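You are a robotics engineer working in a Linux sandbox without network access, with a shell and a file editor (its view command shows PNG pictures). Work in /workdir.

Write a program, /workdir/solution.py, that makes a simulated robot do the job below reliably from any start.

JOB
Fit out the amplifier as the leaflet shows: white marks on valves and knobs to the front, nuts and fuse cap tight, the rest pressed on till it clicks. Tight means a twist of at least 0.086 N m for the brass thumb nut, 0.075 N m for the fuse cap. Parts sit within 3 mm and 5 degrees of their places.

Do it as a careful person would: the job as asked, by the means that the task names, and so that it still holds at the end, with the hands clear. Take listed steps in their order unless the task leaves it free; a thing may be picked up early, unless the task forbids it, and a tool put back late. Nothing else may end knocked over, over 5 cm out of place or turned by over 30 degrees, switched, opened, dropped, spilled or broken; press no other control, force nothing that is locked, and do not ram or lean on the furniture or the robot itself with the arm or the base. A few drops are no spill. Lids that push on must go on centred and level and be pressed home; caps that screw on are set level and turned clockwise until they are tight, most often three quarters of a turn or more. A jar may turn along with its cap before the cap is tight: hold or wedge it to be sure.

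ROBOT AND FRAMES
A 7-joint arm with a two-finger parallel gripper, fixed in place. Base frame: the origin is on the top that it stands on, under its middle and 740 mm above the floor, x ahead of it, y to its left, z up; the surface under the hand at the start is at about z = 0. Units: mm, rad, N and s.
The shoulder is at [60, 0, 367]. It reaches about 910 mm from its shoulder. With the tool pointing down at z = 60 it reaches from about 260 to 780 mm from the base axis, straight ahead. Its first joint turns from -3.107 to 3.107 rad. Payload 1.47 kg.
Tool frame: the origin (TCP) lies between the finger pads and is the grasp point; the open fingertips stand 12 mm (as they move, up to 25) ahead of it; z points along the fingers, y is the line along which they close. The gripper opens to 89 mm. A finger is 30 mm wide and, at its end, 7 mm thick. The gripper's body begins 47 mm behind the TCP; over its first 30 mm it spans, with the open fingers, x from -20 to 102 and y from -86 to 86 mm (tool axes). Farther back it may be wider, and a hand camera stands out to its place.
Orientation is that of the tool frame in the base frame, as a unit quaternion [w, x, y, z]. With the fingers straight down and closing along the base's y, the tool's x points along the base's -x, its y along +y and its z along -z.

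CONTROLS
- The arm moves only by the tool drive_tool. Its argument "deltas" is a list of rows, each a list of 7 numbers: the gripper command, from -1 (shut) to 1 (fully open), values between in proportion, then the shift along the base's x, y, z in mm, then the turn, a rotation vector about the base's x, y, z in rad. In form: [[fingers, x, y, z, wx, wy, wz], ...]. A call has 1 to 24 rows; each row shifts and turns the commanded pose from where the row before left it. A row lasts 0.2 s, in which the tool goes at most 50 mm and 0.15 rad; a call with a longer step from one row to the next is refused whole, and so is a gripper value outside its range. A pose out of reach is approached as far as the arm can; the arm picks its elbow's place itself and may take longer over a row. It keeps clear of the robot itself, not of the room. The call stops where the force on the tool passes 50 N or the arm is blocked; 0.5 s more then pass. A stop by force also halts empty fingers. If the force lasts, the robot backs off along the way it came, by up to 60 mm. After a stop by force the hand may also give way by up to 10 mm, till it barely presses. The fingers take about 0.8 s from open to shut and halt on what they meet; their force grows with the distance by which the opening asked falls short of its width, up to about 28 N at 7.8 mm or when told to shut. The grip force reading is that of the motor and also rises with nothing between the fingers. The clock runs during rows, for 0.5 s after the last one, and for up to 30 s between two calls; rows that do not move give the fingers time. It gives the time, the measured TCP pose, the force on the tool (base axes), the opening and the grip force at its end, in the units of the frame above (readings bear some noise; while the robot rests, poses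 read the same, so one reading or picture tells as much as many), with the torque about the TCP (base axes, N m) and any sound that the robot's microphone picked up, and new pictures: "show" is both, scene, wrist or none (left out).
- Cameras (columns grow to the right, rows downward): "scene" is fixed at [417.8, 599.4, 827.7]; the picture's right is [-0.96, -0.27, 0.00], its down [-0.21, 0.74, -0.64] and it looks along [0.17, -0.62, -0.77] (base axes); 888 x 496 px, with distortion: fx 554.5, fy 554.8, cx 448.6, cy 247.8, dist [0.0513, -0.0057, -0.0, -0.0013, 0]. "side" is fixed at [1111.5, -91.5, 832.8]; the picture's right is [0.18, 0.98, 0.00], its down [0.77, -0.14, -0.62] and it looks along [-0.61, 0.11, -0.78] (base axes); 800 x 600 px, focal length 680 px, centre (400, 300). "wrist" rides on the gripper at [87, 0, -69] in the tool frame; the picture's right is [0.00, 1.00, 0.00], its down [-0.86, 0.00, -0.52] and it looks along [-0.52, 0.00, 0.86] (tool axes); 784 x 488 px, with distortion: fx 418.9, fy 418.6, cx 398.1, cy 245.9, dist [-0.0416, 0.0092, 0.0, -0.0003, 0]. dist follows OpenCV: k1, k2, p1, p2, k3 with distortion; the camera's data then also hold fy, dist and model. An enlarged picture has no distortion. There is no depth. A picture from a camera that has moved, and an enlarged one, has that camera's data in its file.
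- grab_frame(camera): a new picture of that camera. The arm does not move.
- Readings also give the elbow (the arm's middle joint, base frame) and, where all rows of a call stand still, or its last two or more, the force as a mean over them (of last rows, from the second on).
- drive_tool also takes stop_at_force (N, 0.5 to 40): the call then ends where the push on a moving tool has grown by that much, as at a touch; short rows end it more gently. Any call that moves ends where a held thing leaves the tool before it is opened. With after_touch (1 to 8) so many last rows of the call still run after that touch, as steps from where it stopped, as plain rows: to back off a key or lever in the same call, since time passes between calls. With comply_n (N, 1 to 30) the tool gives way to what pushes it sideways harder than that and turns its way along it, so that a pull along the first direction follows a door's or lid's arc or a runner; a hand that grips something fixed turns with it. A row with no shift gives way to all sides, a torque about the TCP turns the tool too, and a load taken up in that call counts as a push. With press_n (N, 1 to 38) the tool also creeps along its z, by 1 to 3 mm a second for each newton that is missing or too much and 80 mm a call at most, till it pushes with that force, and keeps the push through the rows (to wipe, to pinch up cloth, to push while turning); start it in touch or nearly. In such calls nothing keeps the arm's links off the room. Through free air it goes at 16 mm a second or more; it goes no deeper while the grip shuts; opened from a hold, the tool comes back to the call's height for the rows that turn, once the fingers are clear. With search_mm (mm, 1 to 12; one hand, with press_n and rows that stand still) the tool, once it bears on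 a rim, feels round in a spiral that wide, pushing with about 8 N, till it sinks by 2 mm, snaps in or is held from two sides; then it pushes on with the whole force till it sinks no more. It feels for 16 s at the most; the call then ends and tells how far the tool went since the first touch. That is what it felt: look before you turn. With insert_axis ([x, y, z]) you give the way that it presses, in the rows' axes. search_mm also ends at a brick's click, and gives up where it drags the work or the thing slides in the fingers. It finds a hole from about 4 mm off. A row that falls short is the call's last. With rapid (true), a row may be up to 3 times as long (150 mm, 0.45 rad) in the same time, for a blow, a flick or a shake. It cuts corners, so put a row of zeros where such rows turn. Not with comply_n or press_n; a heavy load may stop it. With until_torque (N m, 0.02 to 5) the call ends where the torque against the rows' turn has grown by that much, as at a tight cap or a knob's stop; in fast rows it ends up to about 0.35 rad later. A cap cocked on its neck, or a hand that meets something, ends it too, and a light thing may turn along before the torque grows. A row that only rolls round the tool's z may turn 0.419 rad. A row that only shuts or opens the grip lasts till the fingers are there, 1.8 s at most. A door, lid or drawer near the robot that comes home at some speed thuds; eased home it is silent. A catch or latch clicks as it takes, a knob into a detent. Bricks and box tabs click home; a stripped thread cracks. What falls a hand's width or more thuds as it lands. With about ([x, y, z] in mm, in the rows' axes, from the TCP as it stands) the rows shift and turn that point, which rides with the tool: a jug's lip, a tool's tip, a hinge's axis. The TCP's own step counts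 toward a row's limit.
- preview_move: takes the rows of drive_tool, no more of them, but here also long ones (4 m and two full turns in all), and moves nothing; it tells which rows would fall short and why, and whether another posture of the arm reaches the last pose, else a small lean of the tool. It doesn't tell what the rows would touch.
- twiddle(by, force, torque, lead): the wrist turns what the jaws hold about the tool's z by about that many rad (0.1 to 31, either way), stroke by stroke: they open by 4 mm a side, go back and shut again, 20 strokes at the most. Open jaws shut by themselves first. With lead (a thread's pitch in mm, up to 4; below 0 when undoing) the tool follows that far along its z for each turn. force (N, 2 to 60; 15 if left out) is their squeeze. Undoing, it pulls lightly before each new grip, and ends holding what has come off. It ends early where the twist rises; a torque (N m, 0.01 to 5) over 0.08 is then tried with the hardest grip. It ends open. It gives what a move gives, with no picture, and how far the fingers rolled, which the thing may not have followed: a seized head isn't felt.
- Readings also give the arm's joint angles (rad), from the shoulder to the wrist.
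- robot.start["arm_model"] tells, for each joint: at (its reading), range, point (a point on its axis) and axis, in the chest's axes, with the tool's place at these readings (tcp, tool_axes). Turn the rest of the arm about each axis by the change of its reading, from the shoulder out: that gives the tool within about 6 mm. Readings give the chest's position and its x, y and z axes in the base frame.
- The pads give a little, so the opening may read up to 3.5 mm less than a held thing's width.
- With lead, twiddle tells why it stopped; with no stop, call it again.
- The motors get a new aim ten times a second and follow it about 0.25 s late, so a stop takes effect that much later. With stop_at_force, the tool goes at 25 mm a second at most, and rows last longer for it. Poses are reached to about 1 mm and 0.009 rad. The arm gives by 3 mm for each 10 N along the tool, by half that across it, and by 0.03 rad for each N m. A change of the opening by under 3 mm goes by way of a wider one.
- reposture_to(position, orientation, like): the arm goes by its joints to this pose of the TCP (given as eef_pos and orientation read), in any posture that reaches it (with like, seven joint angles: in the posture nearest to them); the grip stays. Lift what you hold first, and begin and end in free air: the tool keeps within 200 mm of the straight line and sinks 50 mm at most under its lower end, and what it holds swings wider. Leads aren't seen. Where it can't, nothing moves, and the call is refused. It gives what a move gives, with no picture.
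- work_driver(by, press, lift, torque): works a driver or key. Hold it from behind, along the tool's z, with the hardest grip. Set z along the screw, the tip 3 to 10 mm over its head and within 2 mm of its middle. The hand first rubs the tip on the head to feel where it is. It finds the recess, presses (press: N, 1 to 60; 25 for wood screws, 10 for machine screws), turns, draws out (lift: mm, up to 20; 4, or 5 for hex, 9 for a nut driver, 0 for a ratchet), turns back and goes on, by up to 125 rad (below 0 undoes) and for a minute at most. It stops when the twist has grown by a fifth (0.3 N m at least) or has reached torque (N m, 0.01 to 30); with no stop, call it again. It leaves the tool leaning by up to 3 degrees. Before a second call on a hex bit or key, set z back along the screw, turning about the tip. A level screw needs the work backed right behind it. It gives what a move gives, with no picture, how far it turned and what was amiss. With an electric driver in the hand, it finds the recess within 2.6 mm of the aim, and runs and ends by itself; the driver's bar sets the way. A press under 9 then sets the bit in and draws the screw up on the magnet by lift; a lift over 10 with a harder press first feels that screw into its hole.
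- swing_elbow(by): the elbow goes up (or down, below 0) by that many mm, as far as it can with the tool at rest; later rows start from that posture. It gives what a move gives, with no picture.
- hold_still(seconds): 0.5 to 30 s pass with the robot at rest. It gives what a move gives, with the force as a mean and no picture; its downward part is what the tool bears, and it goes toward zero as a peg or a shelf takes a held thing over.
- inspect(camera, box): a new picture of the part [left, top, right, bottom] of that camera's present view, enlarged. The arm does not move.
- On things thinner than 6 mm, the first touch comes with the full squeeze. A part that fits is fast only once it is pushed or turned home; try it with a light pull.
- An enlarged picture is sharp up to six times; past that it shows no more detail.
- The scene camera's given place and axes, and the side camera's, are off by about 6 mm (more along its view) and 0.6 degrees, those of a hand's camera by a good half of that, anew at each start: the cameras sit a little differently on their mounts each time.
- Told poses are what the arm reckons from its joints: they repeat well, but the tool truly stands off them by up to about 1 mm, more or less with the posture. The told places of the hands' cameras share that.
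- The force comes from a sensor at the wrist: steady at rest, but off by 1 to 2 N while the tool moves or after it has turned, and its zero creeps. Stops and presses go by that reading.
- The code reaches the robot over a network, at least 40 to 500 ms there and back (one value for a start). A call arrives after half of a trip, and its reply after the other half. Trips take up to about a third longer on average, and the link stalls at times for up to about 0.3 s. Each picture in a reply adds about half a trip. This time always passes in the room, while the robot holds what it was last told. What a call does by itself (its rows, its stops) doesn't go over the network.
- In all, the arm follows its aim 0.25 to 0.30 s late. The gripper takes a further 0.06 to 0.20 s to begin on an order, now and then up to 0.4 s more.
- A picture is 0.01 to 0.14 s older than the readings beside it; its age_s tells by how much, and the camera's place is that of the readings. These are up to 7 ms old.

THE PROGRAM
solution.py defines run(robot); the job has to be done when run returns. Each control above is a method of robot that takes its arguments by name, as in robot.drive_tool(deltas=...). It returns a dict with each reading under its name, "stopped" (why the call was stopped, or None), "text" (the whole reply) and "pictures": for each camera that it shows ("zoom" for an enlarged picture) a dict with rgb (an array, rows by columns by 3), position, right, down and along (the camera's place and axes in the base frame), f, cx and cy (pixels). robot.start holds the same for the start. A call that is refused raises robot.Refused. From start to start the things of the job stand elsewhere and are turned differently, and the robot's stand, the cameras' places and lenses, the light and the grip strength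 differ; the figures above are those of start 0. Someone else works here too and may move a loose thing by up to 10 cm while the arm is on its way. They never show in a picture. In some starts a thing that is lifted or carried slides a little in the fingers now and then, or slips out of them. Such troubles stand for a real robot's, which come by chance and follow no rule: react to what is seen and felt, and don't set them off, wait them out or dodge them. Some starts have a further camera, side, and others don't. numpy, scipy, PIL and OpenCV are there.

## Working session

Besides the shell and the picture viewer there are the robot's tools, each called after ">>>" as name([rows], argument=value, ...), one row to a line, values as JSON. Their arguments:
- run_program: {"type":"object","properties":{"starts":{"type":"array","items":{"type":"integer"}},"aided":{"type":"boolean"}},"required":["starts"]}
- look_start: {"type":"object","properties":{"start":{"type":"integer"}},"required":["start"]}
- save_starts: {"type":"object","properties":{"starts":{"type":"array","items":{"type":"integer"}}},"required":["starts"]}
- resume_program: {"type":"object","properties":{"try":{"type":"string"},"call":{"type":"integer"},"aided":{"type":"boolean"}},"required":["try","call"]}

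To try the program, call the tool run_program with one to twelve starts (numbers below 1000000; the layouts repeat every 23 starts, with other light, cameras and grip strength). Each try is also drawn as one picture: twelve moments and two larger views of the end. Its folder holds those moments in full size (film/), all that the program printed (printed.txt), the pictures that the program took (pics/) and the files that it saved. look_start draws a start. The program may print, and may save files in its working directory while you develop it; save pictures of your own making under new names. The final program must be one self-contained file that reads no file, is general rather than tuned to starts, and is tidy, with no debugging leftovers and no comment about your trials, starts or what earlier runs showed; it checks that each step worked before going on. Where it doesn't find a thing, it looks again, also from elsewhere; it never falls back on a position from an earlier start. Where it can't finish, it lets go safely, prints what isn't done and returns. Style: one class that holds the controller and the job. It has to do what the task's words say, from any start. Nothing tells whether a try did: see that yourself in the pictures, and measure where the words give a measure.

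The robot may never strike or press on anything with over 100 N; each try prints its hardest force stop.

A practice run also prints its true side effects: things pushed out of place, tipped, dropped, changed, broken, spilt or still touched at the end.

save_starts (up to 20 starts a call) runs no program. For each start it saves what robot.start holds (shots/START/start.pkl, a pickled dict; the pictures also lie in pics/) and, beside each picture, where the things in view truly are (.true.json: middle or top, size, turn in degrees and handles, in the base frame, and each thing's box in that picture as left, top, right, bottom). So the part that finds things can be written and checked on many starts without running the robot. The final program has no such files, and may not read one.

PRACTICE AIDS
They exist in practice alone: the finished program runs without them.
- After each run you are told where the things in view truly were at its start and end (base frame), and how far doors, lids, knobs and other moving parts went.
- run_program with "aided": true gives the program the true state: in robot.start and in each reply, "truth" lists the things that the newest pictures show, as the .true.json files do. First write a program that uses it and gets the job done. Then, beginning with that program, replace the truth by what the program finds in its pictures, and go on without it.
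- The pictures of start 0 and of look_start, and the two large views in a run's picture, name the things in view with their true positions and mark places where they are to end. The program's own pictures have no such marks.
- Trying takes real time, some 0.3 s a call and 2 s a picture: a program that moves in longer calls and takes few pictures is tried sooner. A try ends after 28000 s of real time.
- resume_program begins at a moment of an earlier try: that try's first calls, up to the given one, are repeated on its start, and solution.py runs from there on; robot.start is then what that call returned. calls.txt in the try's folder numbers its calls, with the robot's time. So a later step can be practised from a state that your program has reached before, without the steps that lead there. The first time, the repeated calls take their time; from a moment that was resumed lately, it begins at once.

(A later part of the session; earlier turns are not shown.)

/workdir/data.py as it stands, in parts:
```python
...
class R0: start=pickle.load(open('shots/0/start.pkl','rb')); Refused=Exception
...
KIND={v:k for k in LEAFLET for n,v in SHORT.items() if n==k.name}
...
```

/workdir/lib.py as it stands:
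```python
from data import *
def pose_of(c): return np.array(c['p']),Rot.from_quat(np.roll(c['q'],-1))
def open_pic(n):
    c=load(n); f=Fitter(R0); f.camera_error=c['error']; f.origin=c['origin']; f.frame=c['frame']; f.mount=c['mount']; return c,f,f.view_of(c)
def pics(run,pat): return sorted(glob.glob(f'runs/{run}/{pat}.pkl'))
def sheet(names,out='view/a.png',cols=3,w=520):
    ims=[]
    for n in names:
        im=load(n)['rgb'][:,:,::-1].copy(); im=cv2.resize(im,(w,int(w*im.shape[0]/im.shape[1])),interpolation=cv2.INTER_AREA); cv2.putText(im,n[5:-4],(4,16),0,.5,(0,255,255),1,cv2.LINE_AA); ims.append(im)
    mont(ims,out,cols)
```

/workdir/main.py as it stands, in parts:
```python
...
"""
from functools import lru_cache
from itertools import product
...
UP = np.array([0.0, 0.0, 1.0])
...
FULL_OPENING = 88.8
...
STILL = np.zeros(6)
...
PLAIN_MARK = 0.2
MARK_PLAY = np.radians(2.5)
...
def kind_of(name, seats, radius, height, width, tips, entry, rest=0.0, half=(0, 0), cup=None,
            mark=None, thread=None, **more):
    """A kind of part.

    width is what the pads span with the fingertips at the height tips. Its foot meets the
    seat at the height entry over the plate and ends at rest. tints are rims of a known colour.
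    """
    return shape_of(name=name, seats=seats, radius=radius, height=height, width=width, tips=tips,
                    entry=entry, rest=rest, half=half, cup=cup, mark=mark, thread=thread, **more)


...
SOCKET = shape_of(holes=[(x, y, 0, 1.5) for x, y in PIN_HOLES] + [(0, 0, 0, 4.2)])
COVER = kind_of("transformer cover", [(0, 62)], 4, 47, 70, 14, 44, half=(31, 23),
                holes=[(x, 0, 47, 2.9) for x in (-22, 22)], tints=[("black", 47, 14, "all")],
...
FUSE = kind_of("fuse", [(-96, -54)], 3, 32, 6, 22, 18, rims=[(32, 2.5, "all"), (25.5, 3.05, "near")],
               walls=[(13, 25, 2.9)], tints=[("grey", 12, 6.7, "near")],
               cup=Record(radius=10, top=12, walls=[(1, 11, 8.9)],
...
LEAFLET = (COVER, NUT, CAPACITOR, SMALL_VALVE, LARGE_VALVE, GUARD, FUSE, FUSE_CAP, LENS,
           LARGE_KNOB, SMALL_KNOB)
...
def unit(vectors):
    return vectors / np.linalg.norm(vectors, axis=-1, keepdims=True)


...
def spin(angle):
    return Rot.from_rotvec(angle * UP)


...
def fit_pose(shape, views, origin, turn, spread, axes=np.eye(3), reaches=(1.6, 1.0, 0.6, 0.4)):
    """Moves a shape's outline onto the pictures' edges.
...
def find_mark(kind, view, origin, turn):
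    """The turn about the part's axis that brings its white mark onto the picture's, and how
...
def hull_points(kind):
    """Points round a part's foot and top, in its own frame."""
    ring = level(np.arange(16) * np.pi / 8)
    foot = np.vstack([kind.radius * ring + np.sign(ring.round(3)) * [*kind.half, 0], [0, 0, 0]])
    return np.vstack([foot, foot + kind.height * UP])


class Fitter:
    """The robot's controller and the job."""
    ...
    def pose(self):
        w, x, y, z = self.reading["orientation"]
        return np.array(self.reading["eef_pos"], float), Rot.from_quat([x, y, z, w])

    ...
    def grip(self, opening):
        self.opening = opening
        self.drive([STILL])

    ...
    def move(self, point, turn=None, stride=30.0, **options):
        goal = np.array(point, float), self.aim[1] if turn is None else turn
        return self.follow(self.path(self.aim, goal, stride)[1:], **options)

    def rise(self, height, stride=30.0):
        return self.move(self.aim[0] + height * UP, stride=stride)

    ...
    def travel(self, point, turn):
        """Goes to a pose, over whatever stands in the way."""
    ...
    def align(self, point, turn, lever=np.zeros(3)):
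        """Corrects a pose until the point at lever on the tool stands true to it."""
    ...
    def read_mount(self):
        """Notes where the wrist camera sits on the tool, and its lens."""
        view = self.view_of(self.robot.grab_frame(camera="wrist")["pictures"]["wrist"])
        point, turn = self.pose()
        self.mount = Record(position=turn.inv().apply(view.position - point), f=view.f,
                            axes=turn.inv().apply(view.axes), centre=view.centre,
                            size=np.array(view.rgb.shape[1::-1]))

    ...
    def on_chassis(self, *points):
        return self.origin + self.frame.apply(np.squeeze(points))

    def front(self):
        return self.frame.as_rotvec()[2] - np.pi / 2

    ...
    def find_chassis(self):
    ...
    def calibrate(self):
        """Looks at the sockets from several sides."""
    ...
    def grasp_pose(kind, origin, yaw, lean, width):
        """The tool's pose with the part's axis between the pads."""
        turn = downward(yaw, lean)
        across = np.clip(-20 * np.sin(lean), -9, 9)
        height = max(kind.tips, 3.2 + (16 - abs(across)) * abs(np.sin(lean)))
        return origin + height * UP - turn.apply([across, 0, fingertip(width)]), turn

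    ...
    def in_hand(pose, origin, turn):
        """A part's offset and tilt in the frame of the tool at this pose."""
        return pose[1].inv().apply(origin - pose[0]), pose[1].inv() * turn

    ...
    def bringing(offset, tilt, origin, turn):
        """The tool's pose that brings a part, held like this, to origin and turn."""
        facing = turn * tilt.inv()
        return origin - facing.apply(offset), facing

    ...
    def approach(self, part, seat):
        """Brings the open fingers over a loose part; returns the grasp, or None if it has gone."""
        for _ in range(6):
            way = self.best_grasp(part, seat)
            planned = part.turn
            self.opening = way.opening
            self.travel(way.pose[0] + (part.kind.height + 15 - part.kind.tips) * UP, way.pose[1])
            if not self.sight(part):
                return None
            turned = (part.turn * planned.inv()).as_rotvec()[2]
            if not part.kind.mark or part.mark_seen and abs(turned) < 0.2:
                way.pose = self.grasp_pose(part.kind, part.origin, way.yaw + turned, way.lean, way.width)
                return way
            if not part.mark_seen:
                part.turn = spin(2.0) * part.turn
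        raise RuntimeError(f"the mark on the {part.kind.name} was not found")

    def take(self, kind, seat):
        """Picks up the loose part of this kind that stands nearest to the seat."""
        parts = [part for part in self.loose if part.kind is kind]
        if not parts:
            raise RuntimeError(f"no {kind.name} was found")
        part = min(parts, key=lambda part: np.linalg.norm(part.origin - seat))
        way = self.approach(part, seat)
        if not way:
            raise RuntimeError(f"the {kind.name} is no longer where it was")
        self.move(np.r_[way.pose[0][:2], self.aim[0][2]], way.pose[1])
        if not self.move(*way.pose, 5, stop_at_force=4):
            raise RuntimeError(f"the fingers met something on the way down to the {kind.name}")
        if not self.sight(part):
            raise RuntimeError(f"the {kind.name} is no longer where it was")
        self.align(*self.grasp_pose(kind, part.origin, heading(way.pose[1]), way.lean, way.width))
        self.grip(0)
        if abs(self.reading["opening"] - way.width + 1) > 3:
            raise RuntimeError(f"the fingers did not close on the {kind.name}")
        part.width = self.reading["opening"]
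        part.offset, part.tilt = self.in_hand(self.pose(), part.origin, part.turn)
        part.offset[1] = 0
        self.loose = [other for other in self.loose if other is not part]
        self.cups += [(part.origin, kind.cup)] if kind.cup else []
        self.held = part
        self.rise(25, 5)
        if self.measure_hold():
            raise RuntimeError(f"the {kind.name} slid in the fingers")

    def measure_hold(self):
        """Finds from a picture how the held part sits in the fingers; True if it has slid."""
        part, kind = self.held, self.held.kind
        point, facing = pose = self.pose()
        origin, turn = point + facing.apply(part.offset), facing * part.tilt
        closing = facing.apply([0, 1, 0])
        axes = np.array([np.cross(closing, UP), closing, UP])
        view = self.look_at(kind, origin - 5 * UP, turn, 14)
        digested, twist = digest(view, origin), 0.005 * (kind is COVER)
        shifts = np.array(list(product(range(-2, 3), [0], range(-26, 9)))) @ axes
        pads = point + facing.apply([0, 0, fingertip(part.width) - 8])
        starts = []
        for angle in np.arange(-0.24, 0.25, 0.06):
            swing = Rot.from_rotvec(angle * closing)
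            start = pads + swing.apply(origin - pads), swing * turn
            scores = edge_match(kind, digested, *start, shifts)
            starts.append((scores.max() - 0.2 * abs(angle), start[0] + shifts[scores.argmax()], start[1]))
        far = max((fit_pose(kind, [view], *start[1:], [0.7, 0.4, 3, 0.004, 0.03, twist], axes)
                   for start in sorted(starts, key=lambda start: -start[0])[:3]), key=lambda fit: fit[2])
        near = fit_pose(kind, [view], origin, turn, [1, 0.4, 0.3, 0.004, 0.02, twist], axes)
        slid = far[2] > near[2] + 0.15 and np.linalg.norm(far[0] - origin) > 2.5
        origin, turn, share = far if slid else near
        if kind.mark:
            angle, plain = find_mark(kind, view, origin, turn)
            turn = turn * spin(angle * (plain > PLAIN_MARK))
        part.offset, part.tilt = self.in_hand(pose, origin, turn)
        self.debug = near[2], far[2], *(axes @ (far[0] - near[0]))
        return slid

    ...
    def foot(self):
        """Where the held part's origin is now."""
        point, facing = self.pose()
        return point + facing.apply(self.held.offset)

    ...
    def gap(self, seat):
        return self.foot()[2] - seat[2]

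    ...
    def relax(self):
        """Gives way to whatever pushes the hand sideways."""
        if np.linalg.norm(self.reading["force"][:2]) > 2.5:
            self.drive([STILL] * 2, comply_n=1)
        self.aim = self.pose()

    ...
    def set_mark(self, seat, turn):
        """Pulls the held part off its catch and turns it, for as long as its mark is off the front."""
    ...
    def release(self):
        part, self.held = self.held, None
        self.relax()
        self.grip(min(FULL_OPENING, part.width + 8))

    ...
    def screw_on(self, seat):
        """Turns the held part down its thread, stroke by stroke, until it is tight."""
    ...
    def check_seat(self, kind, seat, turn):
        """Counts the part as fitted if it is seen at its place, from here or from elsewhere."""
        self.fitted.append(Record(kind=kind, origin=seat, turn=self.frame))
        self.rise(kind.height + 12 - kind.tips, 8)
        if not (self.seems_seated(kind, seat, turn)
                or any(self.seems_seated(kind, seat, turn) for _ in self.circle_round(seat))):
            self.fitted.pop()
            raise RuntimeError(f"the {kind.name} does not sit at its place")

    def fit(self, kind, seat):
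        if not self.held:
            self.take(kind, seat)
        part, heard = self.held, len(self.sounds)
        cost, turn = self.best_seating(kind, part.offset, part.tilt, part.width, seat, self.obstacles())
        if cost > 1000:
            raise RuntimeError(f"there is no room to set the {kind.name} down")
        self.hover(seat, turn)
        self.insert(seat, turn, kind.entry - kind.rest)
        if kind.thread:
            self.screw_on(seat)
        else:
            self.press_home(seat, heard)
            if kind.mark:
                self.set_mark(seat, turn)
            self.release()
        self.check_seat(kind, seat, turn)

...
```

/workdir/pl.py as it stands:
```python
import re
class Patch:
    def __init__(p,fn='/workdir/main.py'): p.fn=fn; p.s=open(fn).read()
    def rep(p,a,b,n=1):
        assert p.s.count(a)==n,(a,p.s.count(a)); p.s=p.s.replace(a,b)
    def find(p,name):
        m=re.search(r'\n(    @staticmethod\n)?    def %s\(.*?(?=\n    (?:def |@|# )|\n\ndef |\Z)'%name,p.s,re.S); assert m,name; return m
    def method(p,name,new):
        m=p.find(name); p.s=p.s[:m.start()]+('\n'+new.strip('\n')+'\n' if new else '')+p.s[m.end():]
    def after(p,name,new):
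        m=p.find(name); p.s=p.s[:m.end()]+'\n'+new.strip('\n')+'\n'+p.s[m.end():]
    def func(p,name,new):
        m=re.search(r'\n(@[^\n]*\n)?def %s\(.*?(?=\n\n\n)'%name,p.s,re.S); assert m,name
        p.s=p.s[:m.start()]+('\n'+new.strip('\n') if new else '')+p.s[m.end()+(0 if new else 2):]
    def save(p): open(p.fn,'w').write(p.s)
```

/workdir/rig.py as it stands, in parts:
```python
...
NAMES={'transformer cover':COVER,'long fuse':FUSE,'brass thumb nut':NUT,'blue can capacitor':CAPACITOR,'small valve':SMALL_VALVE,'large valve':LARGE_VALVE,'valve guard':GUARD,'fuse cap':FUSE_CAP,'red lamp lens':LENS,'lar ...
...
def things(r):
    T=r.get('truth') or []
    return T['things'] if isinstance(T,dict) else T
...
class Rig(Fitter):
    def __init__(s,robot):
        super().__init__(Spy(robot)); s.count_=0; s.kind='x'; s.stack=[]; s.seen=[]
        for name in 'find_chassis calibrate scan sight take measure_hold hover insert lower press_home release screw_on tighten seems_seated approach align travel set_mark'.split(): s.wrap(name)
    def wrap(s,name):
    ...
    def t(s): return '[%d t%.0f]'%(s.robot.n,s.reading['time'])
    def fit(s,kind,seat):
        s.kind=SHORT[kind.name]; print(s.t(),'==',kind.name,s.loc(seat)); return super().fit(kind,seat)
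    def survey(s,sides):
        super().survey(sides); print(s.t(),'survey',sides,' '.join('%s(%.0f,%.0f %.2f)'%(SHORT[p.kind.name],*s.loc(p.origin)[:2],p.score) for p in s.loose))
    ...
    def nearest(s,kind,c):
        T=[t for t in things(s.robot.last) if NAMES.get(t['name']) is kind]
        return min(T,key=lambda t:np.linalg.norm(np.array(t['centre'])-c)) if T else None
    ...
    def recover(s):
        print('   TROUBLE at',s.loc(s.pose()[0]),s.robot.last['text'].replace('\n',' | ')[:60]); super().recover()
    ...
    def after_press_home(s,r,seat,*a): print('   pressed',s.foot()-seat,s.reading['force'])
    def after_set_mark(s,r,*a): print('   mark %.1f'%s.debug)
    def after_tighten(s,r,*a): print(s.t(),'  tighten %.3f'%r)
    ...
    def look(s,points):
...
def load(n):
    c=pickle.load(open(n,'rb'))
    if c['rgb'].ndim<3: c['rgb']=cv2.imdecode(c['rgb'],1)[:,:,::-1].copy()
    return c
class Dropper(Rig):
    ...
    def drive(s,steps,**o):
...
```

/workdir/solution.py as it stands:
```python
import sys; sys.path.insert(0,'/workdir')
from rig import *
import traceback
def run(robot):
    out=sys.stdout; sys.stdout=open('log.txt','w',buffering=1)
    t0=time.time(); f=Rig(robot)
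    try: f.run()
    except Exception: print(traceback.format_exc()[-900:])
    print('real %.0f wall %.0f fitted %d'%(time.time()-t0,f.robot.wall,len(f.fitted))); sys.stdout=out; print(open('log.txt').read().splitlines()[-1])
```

```bash
cd /workdir && cat > p2.py <<'E'
from pl import *
p=Patch()
p.method('press_home','''
    def clicked(self, since):
        """Whether a catch has taken since then, and has not let go again."""
        sounds = re.findall("snap|pop", " ".join(self.sounds[since:]))
        return sounds[-1:] == ["snap"]

    def press_home(self, seat, since):
        """Pushes the held part down until it clicks or, if it has no catch, rests on its seat."""
        kind = self.held.kind
        for force in (8, 16, 24, 30, None):
            if self.clicked(since) if kind.catch else self.gap(seat) < 1.5:
                return
            if not force:
                raise RuntimeError(f"the {kind.name} does not go home")
            depth = max(self.gap(seat), 0) + 3 + 0.3 * force
            self.move(self.aim[0] - depth * UP, stride=1.5, stop_at_force=force)
''')
p.method('set_mark','''
    def mark_error(self, kind, seat, turn):
        """By how much the mark of the part under the hand is off the front."""
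        if kind.cup:
            self.move(*self.grasp_pose(kind, seat + kind.lift * UP, self.front(), 0, kind.width))
        view = self.look_at(kind, seat, turn, 4, upto=45)
        origin, turn, _ = fit_pose(kind, [view], seat, turn, [0.7, 0.7, 0.3, 0, 0, 0])
        angle, plain = find_mark(kind, view, origin, turn)
        self.debug = np.degrees(angle), plain
        return angle if plain > PLAIN_MARK else 0.0

    def press_on(self, seat, turn, since):
        """Presses the held part home and lets go, again while it is not fast or its mark is off."""
        part, kind = self.held, self.held.kind
        for _ in range(5):
            self.press_home(seat, since)
            self.release()
            hold = self.pose()
            self.rise(kind.lift, 8)
            error = self.mark_error(kind, seat, turn) if kind.mark else 0.0
            if abs(error) < MARK_PLAY and (self.clicked(since) or not kind.catch):
                return
            self.move(hold[0] + kind.lift * UP, hold[1])
            self.move(*hold, 5, stop_at_force=4)
            self.close_on(part, seat, turn * spin(error), part.width)
            since = len(self.sounds)
            if abs(error) >= MARK_PLAY:
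                self.rise(5, 1)
                self.measure_hold()
                self.align(*self.bringing(part.offset, part.tilt, self.foot(), turn), part.offset)
        raise RuntimeError(f"the {kind.name} does not stay as it should")
''')
p.rep('''        if np.linalg.norm(self.reading["force"][:2]) > 2.5:
            self.drive([STILL] * 2, comply_n=1)''','''        force, moment = (np.hypot(*self.reading[name][:2]) for name in ("force", "moment"))
        if force > 2.5 or moment > 0.25:
            self.drive([STILL] * 2, comply_n=1)''')
p.rep('''        self.grip(0)
        if abs(self.reading["opening"] - way.width + 1) > 3:
            raise RuntimeError(f"the fingers did not close on the {kind.name}")
        part.width = self.reading["opening"]
        part.offset, part.tilt = self.in_hand(self.pose(), part.origin, part.turn)
        part.offset[1] = 0
        self.loose = [other for other in self.loose if other is not part]
        self.cups += [(part.origin, kind.cup)] if kind.cup else []
        self.held = part
''','''        self.close_on(part, part.origin, part.turn, way.width - 1)
        self.cups += [(part.origin, kind.cup)] if kind.cup else []
''')
p.after('approach','''
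    def close_on(self, part, origin, turn, width):
        """Shuts the fingers on a part of this width, which stands at origin and turn."""
        self.grip(0)
        if abs(self.reading["opening"] - width) > 3:
            raise RuntimeError(f"the fingers did not close on the {part.kind.name}")
        part.width = self.reading["opening"]
        part.offset, part.tilt = self.in_hand(self.pose(), origin, turn)
        part.offset[1] = 0
        self.loose = [other for other in self.loose if other is not part]
        self.held = part
''')
p.method('look_at','''
    def look_at(self, kind, origin, turn, margin=8, upto=np.inf):
        """An enlarged picture of a part, up to this height on it."""
        points = np.minimum(hull_points(kind), [np.inf, np.inf, upto])
        return self.look(origin + turn.apply(points + margin * unit(points - points.mean(axis=0))))
''')
p.rep("view = self.look_at(kind, origin - 5 * UP, turn, 14)","view = self.look_at(kind, origin - 5 * UP, turn, 14, upto=45 if kind.mark else np.inf)")
p.rep('''        self.rise(kind.height + 12 - kind.tips, 8)
        if not (self.seems''','''        if not (self.seems''')
p.rep('''            self.screw_on(seat)
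        else:
            self.press_home(seat, heard)
            if kind.mark:
                self.set_mark(seat, turn)
            self.release()
''','''            self.screw_on(seat)
            self.rise(kind.lift, 8)
        else:
            self.press_on(seat, turn, since)
''')
p.rep("part, heard = self.held, len(self.sounds)","part, since = self.held, len(self.sounds)")
p.rep("self.travel(way.pose[0] + (part.kind.height + 15 - part.kind.tips) * UP, way.pose[1])","self.travel(way.pose[0] + part.kind.lift * UP, way.pose[1])")
p.rep("mark=None, thread=None, **more):","mark=None, thread=None, catch=True, **more):")
p.rep("entry=entry, rest=rest, half=half, cup=cup, mark=mark, thread=thread, **more)","entry=entry, rest=rest, half=half, cup=cup, mark=mark, thread=thread,\n                    catch=catch, lift=height + 14 - tips, **more)")
p.rep("14, 44, half=(31, 23),","14, 44, half=(31, 23), catch=False,")
p.rep('''walls=[(13, 25, 2.9)], tints=[("grey", 12, 6.7, "near")],''','''walls=[(13, 25, 2.9)], tints=[("grey", 12, 6.7, "near")], catch=False,''')
p.rep("from functools import lru_cache","import re\nfrom functools import lru_cache")
p.method('run','''
    def carry_out(self, kind, seat):
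        """Fits one part, with a new start after each trouble."""
        for attempt in range(7):
            try:
                if attempt:
                    self.recover()
                return self.fit(kind, seat)
            except RuntimeError as trouble:
                print(f"Trouble: {trouble}.")
        raise RuntimeError(f"the {kind.name} could not be fitted")

    def withdraw(self):
        """Sets down whatever is still held, and takes the hand clear."""
        if self.held:
            self.move(self.aim[0] - 250 * UP, stride=5, stop_at_force=3)
        self.held = None
        self.grip(min(FULL_OPENING, self.reading["opening"] + 8))
        self.rise(max(30, 280 - self.aim[0][2]), 15)

    def run(self):
        steps = [(kind, [x, y, kind.rest]) for kind in LEAFLET for x, y in kind.seats]
        try:
            self.read_mount()
            self.find_chassis()
            self.calibrate()
            self.survey((1, -1))
            for kind, place in steps:
                self.carry_out(kind, self.on_chassis(place))
        except (RuntimeError, self.robot.Refused) as trouble:
            print(f"Stopped: {trouble}.")
            print("Not done:", ", ".join(kind.name for kind, _ in steps[len(self.fitted):]))
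        self.withdraw()
''')
p.save()
p=Patch('/workdir/rig.py')
p.rep("travel set_mark","travel mark_error press_on")
p.rep("def after_set_mark(s,r,*a): print('   mark %.1f'%s.debug)","def after_mark_error(s,r,kind,seat,turn):\n        t=s.nearest(kind,seat+UP*kind.height/2); print('   mark %.1f plain %.2f'%s.debug,t and t['yaw'])")
p.save()
E
python3 p2.py && python3 -c "import rig" && cat > t32.py <<'E'
from lib import *
for run in ['020_start0','020_start6','020_start9','020_start10']:
    for n in pics(run,'*_near*'):
        c=load(n); k=KIND[n.split('_')[-2]]
        f=Fitter(R0); f.origin=c['origin']; f.frame=c['frame']
        T=[t for t in things(c) if NAMES.get(t['name']) is k]
        print(n[5:],[(f.frame.inv().apply(np.array(t['centre'])-f.origin).round().tolist(),t['yaw'],t['tilt']) for t in T])
E
python3 t32.py; cat exp.py | head -60
```

```text
020_start0/022_cov_near.pkl [([-100.0, 163.0, -27.0], -129.0, 90)]
020_start0/023_cov_near.pkl [([-100.0, 163.0, -27.0], -129.0, 90)]
020_start0/024_cov_near.pkl [([-100.0, 163.0, -27.0], -129.0, 90)]
020_start0/031_nut_near.pkl [([-196.0, 78.0, -42.0], 140.0, 0), ([-341.0, 87.0, -42.0], 135.0, 0)]
020_start0/032_nut_near.pkl [([-196.0, 78.0, -42.0], 140.0, 0), ([-341.0, 87.0, -42.0], 135.0, 0)]
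020_start0/033_nut_near.pkl [([-196.0, 78.0, -42.0], 140.0, 0), ([-341.0, 87.0, -42.0], 135.0, 0)]
020_start0/040_nut_near.pkl [([-196.0, 78.0, -42.0], 140.0, 0), ([-1.0, 62.0, 52.0], -132.0, 0)]
020_start0/041_nut_near.pkl [([-196.0, 78.0, -42.0], 140.0, 0), ([-1.0, 62.0, 52.0], -132.0, 0)]
020_start0/042_nut_near.pkl [([-196.0, 78.0, -42.0], 140.0, 0), ([-1.0, 62.0, 52.0], -132.0, 0)]
020_start0/049_cap_near.pkl [([-61.0, 175.0, -44.0], 8.0, 84), ([275.0, 88.0, -25.0], 135.0, 0)]
020_start0/050_cap_near.pkl [([-61.0, 175.0, -44.0], 8.0, 84), ([275.0, 88.0, -25.0], 135.0, 0)]
020_start0/051_cap_near.pkl [([-61.0, 175.0, -44.0], 8.0, 84), ([275.0, 88.0, -25.0], 135.0, 0)]
020_start0/058_cap_near.pkl [([-61.0, 175.0, -44.0], 8.0, 84), ([79.0, 62.0, 25.0], 76.0, 67)]
020_start0/059_cap_near.pkl [([-61.0, 175.0, -44.0], 8.0, 84), ([79.0, 62.0, 25.0], 76.0, 67)]
020_start0/060_cap_near.pkl [([-61.0, 175.0, -44.0], 8.0, 84), ([79.0, 62.0, 25.0], 76.0, 67)]
020_start0/069_sv_near.pkl [([-69.0, -4.0, 39.0], 142.0, 25), ([189.0, -2.0, -8.0], 85.0, 0)]
020_start0/070_sv_near.pkl [([-69.0, -4.0, 39.0], 142.0, 25), ([189.0, -2.0, -8.0], 85.0, 0)]
020_start0/071_sv_near.pkl [([-69.0, -4.0, 39.0], 142.0, 25), ([189.0, -2.0, -8.0], 85.0, 0)]
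020_start0/082_sv_near.pkl [([-69.0, -4.0, 39.0], 142.0, 25), ([53.0, 1.0, 31.0], 33.0, 93)]
020_start0/083_sv_near.pkl [([-69.0, -4.0, 39.0], 142.0, 25), ([53.0, 1.0, 31.0], 33.0, 93)]
020_start0/084_sv_near.pkl [([-69.0, -4.0, 39.0], 142.0, 25), ([53.0, 1.0, 31.0], 33.0, 93)]
020_start0/091_gu_near.pkl [([-158.0, -3.0, -5.0], -113.0, 25), ([344.0, -6.0, -11.0], 135.0, 0)]
020_start0/092_gu_near.pkl [([-158.0, -3.0, -5.0], -113.0, 25), ([344.0, -6.0, -11.0], 135.0, 0)]
020_start0/093_gu_near.pkl [([-158.0, -3.0, -5.0], -113.0, 25), ([344.0, -6.0, -11.0], 135.0, 0)]
020_start0/100_gu_near.pkl [([-158.0, -3.0, -5.0], -113.0, 25), ([157.0, -8.0, -5.0], 31.0, 26)]
020_start0/101_gu_near.pkl [([-158.0, -3.0, -5.0], -113.0, 25), ([157.0, -8.0, -5.0], 31.0, 26)]
020_start0/102_gu_near.pkl [([-158.0, -3.0, -5.0], -113.0, 25), ([157.0, -8.0, -5.0], 31.0, 26)]
020_start0/109_fu_near.pkl [([-144.0, -73.0, -46.0], 91.0, 90)]
020_start0/110_fu_near.pkl [([-144.0, -73.0, -46.0], 91.0, 90)]
020_start0/111_fu_near.pkl [([-144.0, -73.0, -46.0], 91.0, 90)]
020_start0/118_fc_near.pkl [([-222.0, -96.0, -37.0], 142.0, 0)]
020_start0/119_fc_near.pkl [([-222.0, -96.0, -37.0], 142.0, 0)]
020_start0/120_fc_near.pkl [([-222.0, -96.0, -37.0], 142.0, 0)]
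020_start0/127_le_near.pkl [([-200.0, -86.0, -41.0], 91.0, 0)]
020_start0/128_le_near.pkl [([-200.0, -86.0, -41.0], 91.0, 0)]
020_start0/129_le_near.pkl [([-200.0, -86.0, -41.0], 91.0, 0)]
020_start0/136_lk_near.pkl [([32.0, -63.0, 11.0], 142.0, 0)]
020_start0/137_lk_near.pkl [([32.0, -63.0, 11.0], 142.0, 0)]
020_start0/138_lk_near.pkl [([32.0, -63.0, 11.0], 142.0, 0)]
020_start0/145_sk_near.pkl [([169.0, -80.0, -40.0], 119.0, 0)]
020_start0/146_sk_near.pkl [([169.0, -80.0, -40.0], 119.0, 0)]
020_start0/147_sk_near.pkl [([169.0, -80.0, -40.0], 119.0, 0)]
020_start6/022_cov_near.pkl [([-167.0, 74.0, -25.0], 135.0, 0)]
020_start6/023_cov_near.pkl [([-167.0, 74.0, -25.0], 135.0, 0)]
020_start6/024_cov_near.pkl [([-167.0, 74.0, -25.0], 135.0, 0)]
020_start6/031_nut_near.pkl [([-22.0, 62.0, 60.0], -121.0, 0), ([-340.0, 88.0, -42.0], 135.0, 0)]
020_start6/032_nut_near.pkl [([-22.0, 62.0, 60.0], -121.0, 0), ([-340.0, 88.0, -42.0], 135.0, 0)]
020_start6/033_nut_near.pkl [([-22.0, 62.0, 60.0], -121.0, 0), ([-340.0, 88.0, -42.0], 135.0, 0)]
020_start6/040_nut_near.pkl [([-22.0, 62.0, 60.0], -121.0, 0), ([-6.0, 64.0, 52.0], -124.0, 180)]
020_start6/041_nut_near.pkl [([-22.0, 62.0, 60.0], -121.0, 0), ([-6.0, 64.0, 52.0], -124.0, 180)]
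020_start6/042_nut_near.pkl [([-22.0, 62.0, 60.0], -121.0, 0), ([-6.0, 64.0, 52.0], -124.0, 180)]
020_start6/049_cap_near.pkl [([-108.0, 139.0, -34.0], 81.0, 97), ([275.0, 87.0, -25.0], 135.0, 0)]
020_start6/050_cap_near.pkl [([-108.0, 139.0, -34.0], 81.0, 97), ([275.0, 87.0, -25.0], 135.0, 0)]
020_start6/051_cap_near.pkl [([-108.0, 139.0, -34.0], 81.0, 97), ([275.0, 87.0, -25.0], 135.0, 0)]
020_start6/058_cap_near.pkl [([-108.0, 139.0, -34.0], 81.0, 97), ([64.0, 57.0, 24.0], 39.0, 113)]
020_start6/059_cap_near.pkl [([-108.0, 139.0, -34.0], 81.0, 97), ([64.0, 57.0, 24.0], 39.0, 113)]
020_start6/060_cap_near.pkl [([-108.0, 139.0, -34.0], 81.0, 97), ([64.0, 57.0, 24.0], 39.0, 113)]
020_start6/072_sv_near.pkl [([-69.0, -1.0, 39.0], 145.0, 25), ([189.0, -2.0, -8.0], 85.0, 0)]
020_start6/073_sv_near.pkl [([-69.0, -1.0, 39.0], 145.0, 25), ([189.0, -2.0, -8.0], 85.0, 0)]
020_start6/074_sv_near.pkl [([-69.0, -1.0, 39.0], 145.0, 25), ([189.0, -2.0, -8.0], 85.0, 0)]
020_start6/085_sv_near.pkl [([-69.0, -1.0, 39.0], 145.0, 25), ([170.0, 42.0, -33.0], 119.0, 93)]
020_start6/086_sv_near.pkl [([-69.0, -1.0, 39.0], 145.0, 25), ([170.0, 42.0, -33.0], 119.0, 93)]
020_start6/087_sv_near.pkl [([-69.0, -1.0, 39.0], 145.0, 25), ([170.0, 42.0, -33.0], 119.0, 93)]
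020_start6/095_lv_near.pkl [([-262.0, -2.0, 3.0], 114.0, 0), ([170.0, -77.0, -33.0], 132.0, 89)]
020_start6/096_lv_near.pkl [([-262.0, -2.0, 3.0], 114.0, 0), ([170.0, -77.0, -33.0], 132.0, 89)]
020_start6/097_lv_near.pkl [([-262.0, -2.0, 3.0], 114.0, 0), ([170.0, -77.0, -33.0], 132.0, 89)]
020_start6/104_gu_near.pkl [([-165.0, -66.0, -27.0], -16.0, 90), ([344.0, -7.0, -11.0], 135.0, 0)]
020_start6/105_gu_near.pkl [([-165.0, -66.0, -27.0], -16.0, 90), ([344.0, -7.0, -11.0], 135.0, 0)]
020_start6/106_gu_near.pkl [([-165.0, -66.0, -27.0], -16.0, 90), ([344.0, -7.0, -11.0], 135.0, 0)]
020_start6/113_gu_near.pkl [([-165.0, -66.0, -27.0], -16.0, 90), ([189.0, -3.0, -11.0], 135.0, 0)]
020_start6/114_gu_near.pkl [([-165.0, -66.0, -27.0], -16.0, 90), ([189.0, -3.0, -11.0], 135.0, 0)]
020_start6/115_gu_near.pkl [([-165.0, -66.0, -27.0], -16.0, 90), ([189.0, -3.0, -11.0], 135.0, 0)]
020_start6/123_fc_near.pkl [([-231.0, -118.0, -38.0], -96.0, 90)]
020_start6/124_fc_near.pkl [([-231.0, -118.0, -38.0], -96.0, 90)]
020_start6/125_fc_near.pkl [([-231.0, -118.0, -38.0], -96.0, 90)]
020_start6/134_sk_near.pkl [([203.0, -75.0, -38.0], 130.0, 90)]
020_start6/135_sk_near.pkl [([203.0, -75.0, -38.0], 130.0, 90)]
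020_start6/136_sk_near.pkl [([203.0, -75.0, -38.0], 130.0, 90)]
020_start9/022_cov_near.pkl [([-54.0, 52.0, 41.0], 130.0, 73)]
020_start9/023_cov_near.pkl [([-54.0, 52.0, 41.0], 130.0, 73)]
020_start9/024_cov_near.pkl [([-54.0, 52.0, 41.0], 130.0, 73)]
020_start9/031_nut_near.pkl [([-94.0, 59.0, 9.0], 158.0, 90), ([-340.0, 87.0, -43.0], 135.0, 0)]
020_start9/032_nut_near.pkl [([-94.0, 59.0, 9.0], 158.0, 90), ([-340.0, 87.0, -43.0], 135.0, 0)]
020_start9/033_nut_near.pkl [([-94.0, 59.0, 9.0], 158.0, 90), ([-340.0, 87.0, -43.0], 135.0, 0)]
020_start9/045_sv_near.pkl [([-189.0, -3.0, -9.0], 170.0, 0), ([180.0, 57.0, -34.0], 146.0, 93)]
020_start9/046_sv_near.pkl [([-189.0, -3.0, -9.0], 170.0, 0), ([180.0, 57.0, -34.0], 146.0, 93)]
020_start9/047_sv_near.pkl [([-189.0, -3.0, -9.0], 170.0, 0), ([180.0, 57.0, -34.0], 146.0, 93)]
020_start9/055_lv_near.pkl [([-194.0, 34.0, -35.0], -153.0, 92), ([262.0, -2.0, 2.0], 165.0, 0)]
020_start9/056_lv_near.pkl [([-194.0, 34.0, -35.0], -153.0, 92), ([262.0, -2.0, 2.0], 165.0, 0)]
020_start9/057_lv_near.pkl [([-194.0, 34.0, -35.0], -153.0, 92), ([262.0, -2.0, 2.0], 165.0, 0)]
020_start9/065_lv_near.pkl [([-194.0, 34.0, -35.0], -153.0, 92), ([22.0, -36.0, 16.0], 33.0, 89)]
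020_start9/066_lv_near.pkl [([-194.0, 34.0, -35.0], -153.0, 92), ([22.0, -36.0, 16.0], 33.0, 89)]
020_start9/067_lv_near.pkl [([-194.0, 34.0, -35.0], -153.0, 92), ([22.0, -36.0, 16.0], 33.0, 89)]
020_start9/074_gu_near.pkl [([-174.0, -36.0, -28.0], -104.0, 90), ([345.0, -7.0, -12.0], 135.0, 0)]
020_start9/075_gu_near.pkl [([-174.0, -36.0, -28.0], -104.0, 90), ([345.0, -7.0, -12.0], 135.0, 0)]
020_start9/076_gu_near.pkl [([-174.0, -36.0, -28.0], -104.0, 90), ([345.0, -7.0, -12.0], 135.0, 0)]
020_start9/083_gu_near.pkl [([-174.0, -36.0, -28.0], -104.0, 90), ([196.0, -45.0, -27.0], 43.0, 90)]
020_start9/084_gu_near.pkl [([-174.0, -36.0, -28.0], -104.0, 90), ([196.0, -45.0, -27.0], 43.0, 90)]
020_start9/085_gu_near.pkl [([-174.0, -36.0, -28.0], -104.0, 90), ([196.0, -45.0, -27.0], 43.0, 90)]
020_start9/092_fu_near.pkl [([-142.0, -100.0, -47.0], -12.0, 90)]
020_start9/093_fu_near.pkl [([-142.0, -100.0, -47.0], -12.0, 90)]
020_start9/094_fu_near.pkl [([-142.0, -100.0, -47.0], -12.0, 90)]
020_start9/101_fc_near.pkl [([-183.0, -85.0, -38.0], -180.0, 0)]
020_start9/102_fc_near.pkl [([-183.0, -85.0, -38.0], -180.0, 0)]
020_start9/103_fc_near.pkl [([-183.0, -85.0, -38.0], -180.0, 0)]
020_start9/110_le_near.pkl [([-182.0, -83.0, -18.0], 156.0, 0)]
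020_start9/111_le_near.pkl [([-182.0, -83.0, -18.0], 156.0, 0)]
020_start9/112_le_near.pkl [([-182.0, -83.0, -18.0], 156.0, 0)]
020_start9/119_lk_near.pkl [([-18.0, -166.0, -40.0], 131.0, 0)]
020_start9/120_lk_near.pkl [([-18.0, -166.0, -40.0], 131.0, 0)]
020_start9/121_lk_near.pkl [([-18.0, -166.0, -40.0], 131.0, 0)]
020_start9/128_sk_near.pkl [([145.0, -68.0, -41.0], 143.0, 0)]
020_start9/129_sk_near.pkl [([145.0, -68.0, -41.0], 143.0, 0)]
020_start9/130_sk_near.pkl [([145.0, -68.0, -41.0], 143.0, 0)]
020_start10/022_cov_near.pkl [([-51.0, 61.0, 41.0], 137.0, 73)]
020_start10/023_cov_near.pkl [([-51.0, 61.0, 41.0], 137.0, 73)]
020_start10/024_cov_near.pkl [([-51.0, 61.0, 41.0], 137.0, 73)]
020_start10/031_nut_near.pkl [([29.0, 184.0, -52.0], 171.0, 53), ([-340.0, 88.0, -42.0], 135.0, 0)]
020_start10/044_sv_near.pkl [([-90.0, 0.0, 42.0], 134.0, 0), ([189.0, -2.0, -8.0], 85.0, 0)]
020_start10/045_sv_near.pkl [([-90.0, 0.0, 42.0], 134.0, 0), ([189.0, -2.0, -8.0], 85.0, 0)]
020_start10/046_sv_near.pkl [([-90.0, 0.0, 42.0], 134.0, 0), ([189.0, -2.0, -8.0], 85.0, 0)]
020_start10/057_sv_near.pkl [([-90.0, 0.0, 42.0], 134.0, 0), ([62.0, 35.0, 20.0], -20.0, 100)]
020_start10/058_sv_near.pkl [([-90.0, 0.0, 42.0], 134.0, 0), ([62.0, 35.0, 20.0], -20.0, 100)]
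020_start10/059_sv_near.pkl [([-90.0, 0.0, 42.0], 134.0, 0), ([62.0, 35.0, 20.0], -20.0, 100)]
020_start10/067_lv_near.pkl [([-248.0, -76.0, -34.0], -132.0, 92), ([261.0, -2.0, 3.0], 165.0, 0)]
020_start10/068_lv_near.pkl [([-248.0, -76.0, -34.0], -132.0, 92), ([261.0, -2.0, 3.0], 165.0, 0)]
020_start10/069_lv_near.pkl [([-248.0, -76.0, -34.0], -132.0, 92), ([261.0, -2.0, 3.0], 165.0, 0)]
020_start10/077_lv_near.pkl [([-248.0, -76.0, -34.0], -132.0, 92), ([191.0, 46.0, -34.0], 50.0, 92)]
020_start10/078_lv_near.pkl [([-248.0, -76.0, -34.0], -132.0, 92), ([191.0, 46.0, -34.0], 50.0, 92)]
020_start10/079_lv_near.pkl [([-248.0, -76.0, -34.0], -132.0, 92), ([191.0, 46.0, -34.0], 50.0, 92)]
020_start10/086_gu_near.pkl [([-90.0, 0.0, 40.0], -159.0, 0), ([344.0, -7.0, -11.0], 135.0, 0)]
020_start10/087_gu_near.pkl [([-90.0, 0.0, 40.0], -159.0, 0), ([344.0, -7.0, -11.0], 135.0, 0)]
020_start10/088_gu_near.pkl [([-90.0, 0.0, 40.0], -159.0, 0), ([344.0, -7.0, -11.0], 135.0, 0)]
020_start10/095_gu_near.pkl [([-90.0, 0.0, 40.0], -159.0, 0), ([349.0, -11.0, -26.0], -139.0, 90)]
020_start10/096_gu_near.pkl [([-90.0, 0.0, 40.0], -159.0, 0), ([349.0, -11.0, -26.0], -139.0, 90)]
020_start10/097_gu_near.pkl [([-90.0, 0.0, 40.0], -159.0, 0), ([349.0, -11.0, -26.0], -139.0, 90)]
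020_start10/104_fu_near.pkl [([-165.0, -72.0, -46.0], 38.0, 90)]
020_start10/105_fu_near.pkl [([-165.0, -72.0, -46.0], 38.0, 90)]
020_start10/106_fu_near.pkl [([-165.0, -72.0, -46.0], 38.0, 90)]
020_start10/121_sk_near.pkl [([111.0, -65.0, 11.0], 130.0, 3)]
020_start10/122_sk_near.pkl [([111.0, -65.0, 11.0], 130.0, 3)]
020_start10/123_sk_near.pkl [([111.0, -65.0, 11.0], 130.0, 3)]
from rig import *
def go(robot):
    f=Dropper(robot); rng=np.random.default_rng(int(abs(robot.start['pictures']['scene']['position'][0])*1000)%100000)
    f.read_mount(); f.find_chassis(); f.calibrate(); f.survey((1,-1))
    extra=[]
    for kind in LEAFLET:
        for x,y in kind.seats:
            seat=f.on_chassis([x,y,kind.rest]); f.kind=SHORT[kind.name]; print(f.t(),'==',kind.name)
            try:
                f.take(kind,seat); f.drop=rng.uniform(.15,1.05); f.hover(seat); print('not dropped'); f.release()
            except RuntimeError as e:
                print(e)
                if 'slipped' not in str(e):
                    if f.held: f.release()
                    f.hold_on(); continue
            P=f.pose()[0]; f.opening=FULL_OPENING
            mid=np.r_[P[:2],f.origin[2]-25]; corners=mid+np.array(list(product((-110,110),(-110,110),[0])))
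            T={}
            try:
                f.stack.append('wide')
                for pose in list(f.viewpoints(mid,330))[:3]:
                    f.travel(*pose); f.look(corners)
                    for t in things(f.robot.last):
                        c=np.array(t['centre'])
                        if NAMES.get(t['name']) is kind and all(np.linalg.norm((c-p.origin)[:2])>6 for p in f.loose+f.fitted if p.kind is kind): T[tuple(c)]=t
                f.stack.pop()
                if not T: print('   NOT SEEN'); continue
                t=list(T.values())[-1]; c=np.array(t['centre']); print('   LANDED',f.loc(c),'tilt',t.get('tilt'),'yaw',t['yaw'],len(T),'from drop %.0f'%np.linalg.norm((c-P)[:2]))
                f.fitted.append(Record(kind=kind,origin=c-UP*kind.height/2,turn=f.frame))
                f.stack.append('near'); r=max(kind.height/2,kind.radius+kind.half[0])+16
                n=0
                for yaw in bearing(c)+np.array([0,2.1,-2.1,1.2,-1.2]):
                    pose=f.vantage(c,yaw,.15,200+kind.height*.6)
                    if reachable(*pose) and n<3:
                        n+=1; f.travel(*pose); f.look(c+r*level(np.arange(8)*np.pi/4))
                f.stack.pop()
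            except RuntimeError as e: print(e); f.stack=[]; f.hold_on()
```

```bash
cd /workdir && python3 -m pyflakes main.py 2>/dev/null; cp main.py solution.py; cp main.py src/main_v4.py
```

```text
(no output)
```

>>> run_program(starts=[23,24,25,26])

```text
start 23: the program ran to its end; ended at 422 s after 236 calls; force stops 0; side effects: none; picture: runs/025_start23/film.png
truly, at the start (base frame, mm): transformer cover middle [583.0, -215.0, 36.0], turned 138.0 degrees; long fuse middle [711.0, -74.0, 28.0], turned 135.0 degrees; brass thumb nut middle [640.0, -279.0, 19.0], turned 135.0 degrees; blue can capacitor middle [297.0, 64.0, 36.0], turned 135.0 degrees; small valve middle [636.0, -148.0, 53.0], turned 170.0 degrees; large valve middle [687.0, -199.0, 64.0], turned 114.0 degrees; valve guard middle [750.0, -254.0, 50.0], turned 135.0 degrees; brass thumb nut middle [679.0, -318.0, 19.0], turned 135.0 degrees; blue can capacitor middle [244.0, 117.0, 36.0], turned 135.0 degrees; small valve middle [368.0, 120.0, 53.0], turned 85.0 degrees; large valve middle [317.0, 171.0, 64.0], turned 165.0 degrees; valve guard middle [262.0, 233.0, 50.0], turned 135.0 degrees; fuse cap middle [757.0, -120.0, 24.0], turned 135.0 degrees; red lamp lens middle [803.0, -166.0, 20.0], turned 135.0 degrees; large volume knob middle [435.0, 202.0, 22.0], turned 175.0 degrees; small input knob middle [382.0, 255.0, 21.0], turned 110.0 degrees
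truly, at the end (base frame, mm): transformer cover middle [458.0, -59.0, 86.0], turned 135.0 degrees; long fuse middle [711.0, -74.0, 28.0], turned 135.0 degrees; brass thumb nut middle [472.0, -75.0, 116.0], turned -144.0 degrees; blue can capacitor middle [297.0, 64.0, 36.0], turned 135.0 degrees; small valve middle [636.0, -148.0, 53.0], turned 170.0 degrees; large valve middle [687.0, -199.0, 64.0], turned 114.0 degrees; valve guard middle [750.0, -254.0, 50.0], turned 135.0 degrees; brass thumb nut middle [748.0, -295.0, 19.0], turned 151.0 degrees; blue can capacitor middle [244.0, 117.0, 36.0], turned 135.0 degrees; small valve middle [368.0, 120.0, 53.0], turned 85.0 degrees; large valve middle [317.0, 171.0, 64.0], turned 165.0 degrees; valve guard middle [262.0, 233.0, 50.0], turned 135.0 degrees; fuse cap middle [757.0, -120.0, 24.0], turned 135.0 degrees; red lamp lens middle [803.0, -166.0, 20.0], turned 135.0 degrees; large volume knob middle [435.0, 202.0, 22.0], turned 175.0 degrees; small input knob middle [382.0, 255.0, 21.0], turned 110.0 degrees
Trouble: the brass thumb nut is no longer where it was.
Trouble: there is no room to take the brass thumb nut.
Trouble: there is no room to take the brass thumb nut.
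Trouble: there is no room to take the brass thumb nut.
Trouble: there is no room to take the brass thumb nut.
Trouble: there is no room to take the brass thumb nut.
Trouble: there is no room to take the brass thumb nut.
Stopped: the brass thumb nut could not be fitted.
Not done: brass thumb nut, capacitor, capacitor, small valve, small valve, large valve, large valve, valve guard, valve guard, fuse, fuse cap, lamp lens, large knob, small knob

start 24: the program ran to its end; ended at 1025 s after 818 calls; force stops 0; side effects: none; picture: runs/025_start24/film.png
truly, at the start (base frame, mm): transformer cover middle [583.0, -215.0, 36.0], turned 138.0 degrees; long fuse middle [711.0, -74.0, 28.0], turned 135.0 degrees; brass thumb nut middle [640.0, -279.0, 19.0], turned 135.0 degrees; blue can capacitor middle [297.0, 64.0, 36.0], turned 135.0 degrees; small valve middle [636.0, -148.0, 53.0], turned 170.0 degrees; large valve middle [687.0, -199.0, 64.0], turned 114.0 degrees; valve guard middle [750.0, -254.0, 50.0], turned 135.0 degrees; brass thumb nut middle [679.0, -318.0, 19.0], turned 135.0 degrees; blue can capacitor middle [244.0, 117.0, 36.0], turned 135.0 degrees; small valve middle [368.0, 120.0, 53.0], turned 85.0 degrees; large valve middle [317.0, 171.0, 64.0], turned 165.0 degrees; valve guard middle [262.0, 233.0, 50.0], turned 135.0 degrees; fuse cap middle [757.0, -120.0, 24.0], turned 135.0 degrees; red lamp lens middle [803.0, -166.0, 20.0], turned 135.0 degrees; large volume knob middle [435.0, 202.0, 22.0], turned 175.0 degrees; small input knob middle [382.0, 255.0, 21.0], turned 110.0 degrees
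truly, at the end (base frame, mm): transformer cover middle [457.0, -59.0, 86.0], turned 135.0 degrees; brass thumb nut middle [472.0, -75.0, 116.0], turned -137.0 degrees; blue can capacitor middle [520.0, -123.0, 86.0], turned 125.0 degrees; small valve middle [523.0, -37.0, 103.0], turned 135.0 degrees; large valve middle [564.0, -79.0, 114.0], turned 134.0 degrees; valve guard middle [564.0, -79.0, 100.0], turned 145.0 degrees; brass thumb nut middle [441.0, -44.0, 116.0], turned -152.0 degrees; blue can capacitor middle [393.0, 5.0, 86.0], turned -5.0 degrees; small valve middle [479.0, 7.0, 103.0], turned 135.0 degrees; large valve middle [437.0, 48.0, 114.0], turned 136.0 degrees; valve guard middle [437.0, 48.0, 100.0], turned -175.0 degrees; fuse cap middle [607.0, -45.0, 86.0], turned 155.0 degrees; red lamp lens middle [576.0, -14.0, 70.0], turned 33.0 degrees; large volume knob middle [539.0, 23.0, 75.0], turned 135.0 degrees; small input knob middle [489.0, 72.0, 74.0], turned 135.0 degrees; amplifier chassis middle [495.0, -21.0, 65.0], turned 135.0 degrees

start 25: the program ran to its end; ended at 1325 s after 868 calls; force stops 0; side effects: none; picture: runs/025_start25/film.png
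truly, at the start (base frame, mm): transformer cover middle [583.0, -215.0, 36.0], turned 138.0 degrees; long fuse middle [711.0, -74.0, 28.0], turned 135.0 degrees; brass thumb nut middle [640.0, -279.0, 19.0], turned 135.0 degrees; blue can capacitor middle [297.0, 64.0, 36.0], turned 135.0 degrees; small valve middle [636.0, -148.0, 53.0], turned 170.0 degrees; large valve middle [687.0, -199.0, 64.0], turned 114.0 degrees; valve guard middle [750.0, -254.0, 50.0], turned 135.0 degrees; brass thumb nut middle [679.0, -318.0, 19.0], turned 135.0 degrees; blue can capacitor middle [244.0, 117.0, 36.0], turned 135.0 degrees; small valve middle [368.0, 120.0, 53.0], turned 85.0 degrees; large valve middle [317.0, 171.0, 64.0], turned 165.0 degrees; valve guard middle [262.0, 233.0, 50.0], turned 135.0 degrees; fuse cap middle [757.0, -120.0, 24.0], turned 135.0 degrees; red lamp lens middle [803.0, -166.0, 20.0], turned 135.0 degrees; large volume knob middle [435.0, 202.0, 22.0], turned 175.0 degrees; small input knob middle [382.0, 255.0, 21.0], turned 110.0 degrees
truly, at the end (base frame, mm): transformer cover middle [457.0, -59.0, 86.0], turned 135.0 degrees; long fuse middle [606.0, -45.0, 78.0], turned 135.0 degrees; brass thumb nut middle [472.0, -75.0, 116.0], turned -137.0 degrees; blue can capacitor middle [520.0, -123.0, 86.0], turned 71.0 degrees; small valve middle [522.0, -37.0, 103.0], turned 135.0 degrees; large valve middle [564.0, -79.0, 114.0], turned 135.0 degrees; valve guard middle [564.0, -79.0, 100.0], turned -115.0 degrees; brass thumb nut middle [441.0, -44.0, 116.0], turned -146.0 degrees; blue can capacitor middle [393.0, 4.0, 86.0], turned 5.0 degrees; small valve middle [479.0, 7.0, 103.0], turned 135.0 degrees; large valve middle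 [437.0, 48.0, 114.0], turned 136.0 degrees; valve guard middle [437.0, 48.0, 100.0], turned 85.0 degrees; fuse cap middle [607.0, -45.0, 86.0], turned 155.0 degrees; red lamp lens middle [575.0, -14.0, 70.0], turned 45.0 degrees; large volume knob middle [539.0, 23.0, 75.0], turned 135.0 degrees; small input knob middle [489.0, 72.0, 74.0], turned 135.0 degrees
Trouble: the capacitor is no longer where it was.

start 26: the program ran to its end; ended at 378 s after 223 calls; force stops 0; side effects: none; picture: runs/025_start26/film.png
truly, at the start (base frame, mm): transformer cover middle [583.0, -215.0, 36.0], turned 138.0 degrees; long fuse middle [711.0, -74.0, 28.0], turned 135.0 degrees; brass thumb nut middle [640.0, -279.0, 19.0], turned 135.0 degrees; blue can capacitor middle [297.0, 64.0, 36.0], turned 135.0 degrees; small valve middle [636.0, -148.0, 53.0], turned 170.0 degrees; large valve middle [687.0, -199.0, 64.0], turned 114.0 degrees; valve guard middle [750.0, -254.0, 50.0], turned 135.0 degrees; brass thumb nut middle [679.0, -318.0, 19.0], turned 135.0 degrees; blue can capacitor middle [244.0, 117.0, 36.0], turned 135.0 degrees; small valve middle [368.0, 120.0, 53.0], turned 85.0 degrees; large valve middle [317.0, 171.0, 64.0], turned 165.0 degrees; valve guard middle [262.0, 233.0, 50.0], turned 135.0 degrees; fuse cap middle [757.0, -120.0, 24.0], turned 135.0 degrees; red lamp lens middle [803.0, -166.0, 20.0], turned 135.0 degrees; large volume knob middle [435.0, 202.0, 22.0], turned 175.0 degrees; small input knob middle [382.0, 255.0, 21.0], turned 110.0 degrees
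truly, at the end (base frame, mm): transformer cover middle [458.0, -59.0, 86.0], turned 135.0 degrees; long fuse middle [711.0, -74.0, 28.0], turned 135.0 degrees; brass thumb nut middle [472.0, -75.0, 116.0], turned -142.0 degrees; blue can capacitor middle [297.0, 64.0, 36.0], turned 135.0 degrees; small valve middle [636.0, -148.0, 53.0], turned 170.0 degrees; large valve middle [687.0, -199.0, 64.0], turned 114.0 degrees; valve guard middle [750.0, -254.0, 50.0], turned 135.0 degrees; brass thumb nut middle [717.0, -229.0, 19.0], turned 118.0 degrees; blue can capacitor middle [244.0, 117.0, 36.0], turned 135.0 degrees; small valve middle [368.0, 120.0, 53.0], turned 85.0 degrees; large valve middle [317.0, 171.0, 64.0], turned 165.0 degrees; valve guard middle [262.0, 233.0, 50.0], turned 135.0 degrees; fuse cap middle [757.0, -120.0, 24.0], turned 135.0 degrees; red lamp lens middle [803.0, -166.0, 20.0], turned 135.0 degrees; large volume knob middle [435.0, 202.0, 22.0], turned 175.0 degrees; small input knob middle [382.0, 255.0, 21.0], turned 110.0 degrees
Trouble: the brass thumb nut is no longer where it was.
Trouble: there is no room to take the brass thumb nut.
Trouble: there is no room to take the brass thumb nut.
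Trouble: there is no room to take the brass thumb nut.
Trouble: there is no room to take the brass thumb nut.
Trouble: there is no room to take the brass thumb nut.
Trouble: there is no room to take the brass thumb nut.
Stopped: the brass thumb nut could not be fitted.
Not done: brass thumb nut, capacitor, capacitor, small valve, small valve, large valve, large valve, valve guard, valve guard, fuse, fuse cap, lamp lens, large knob, small knob
```

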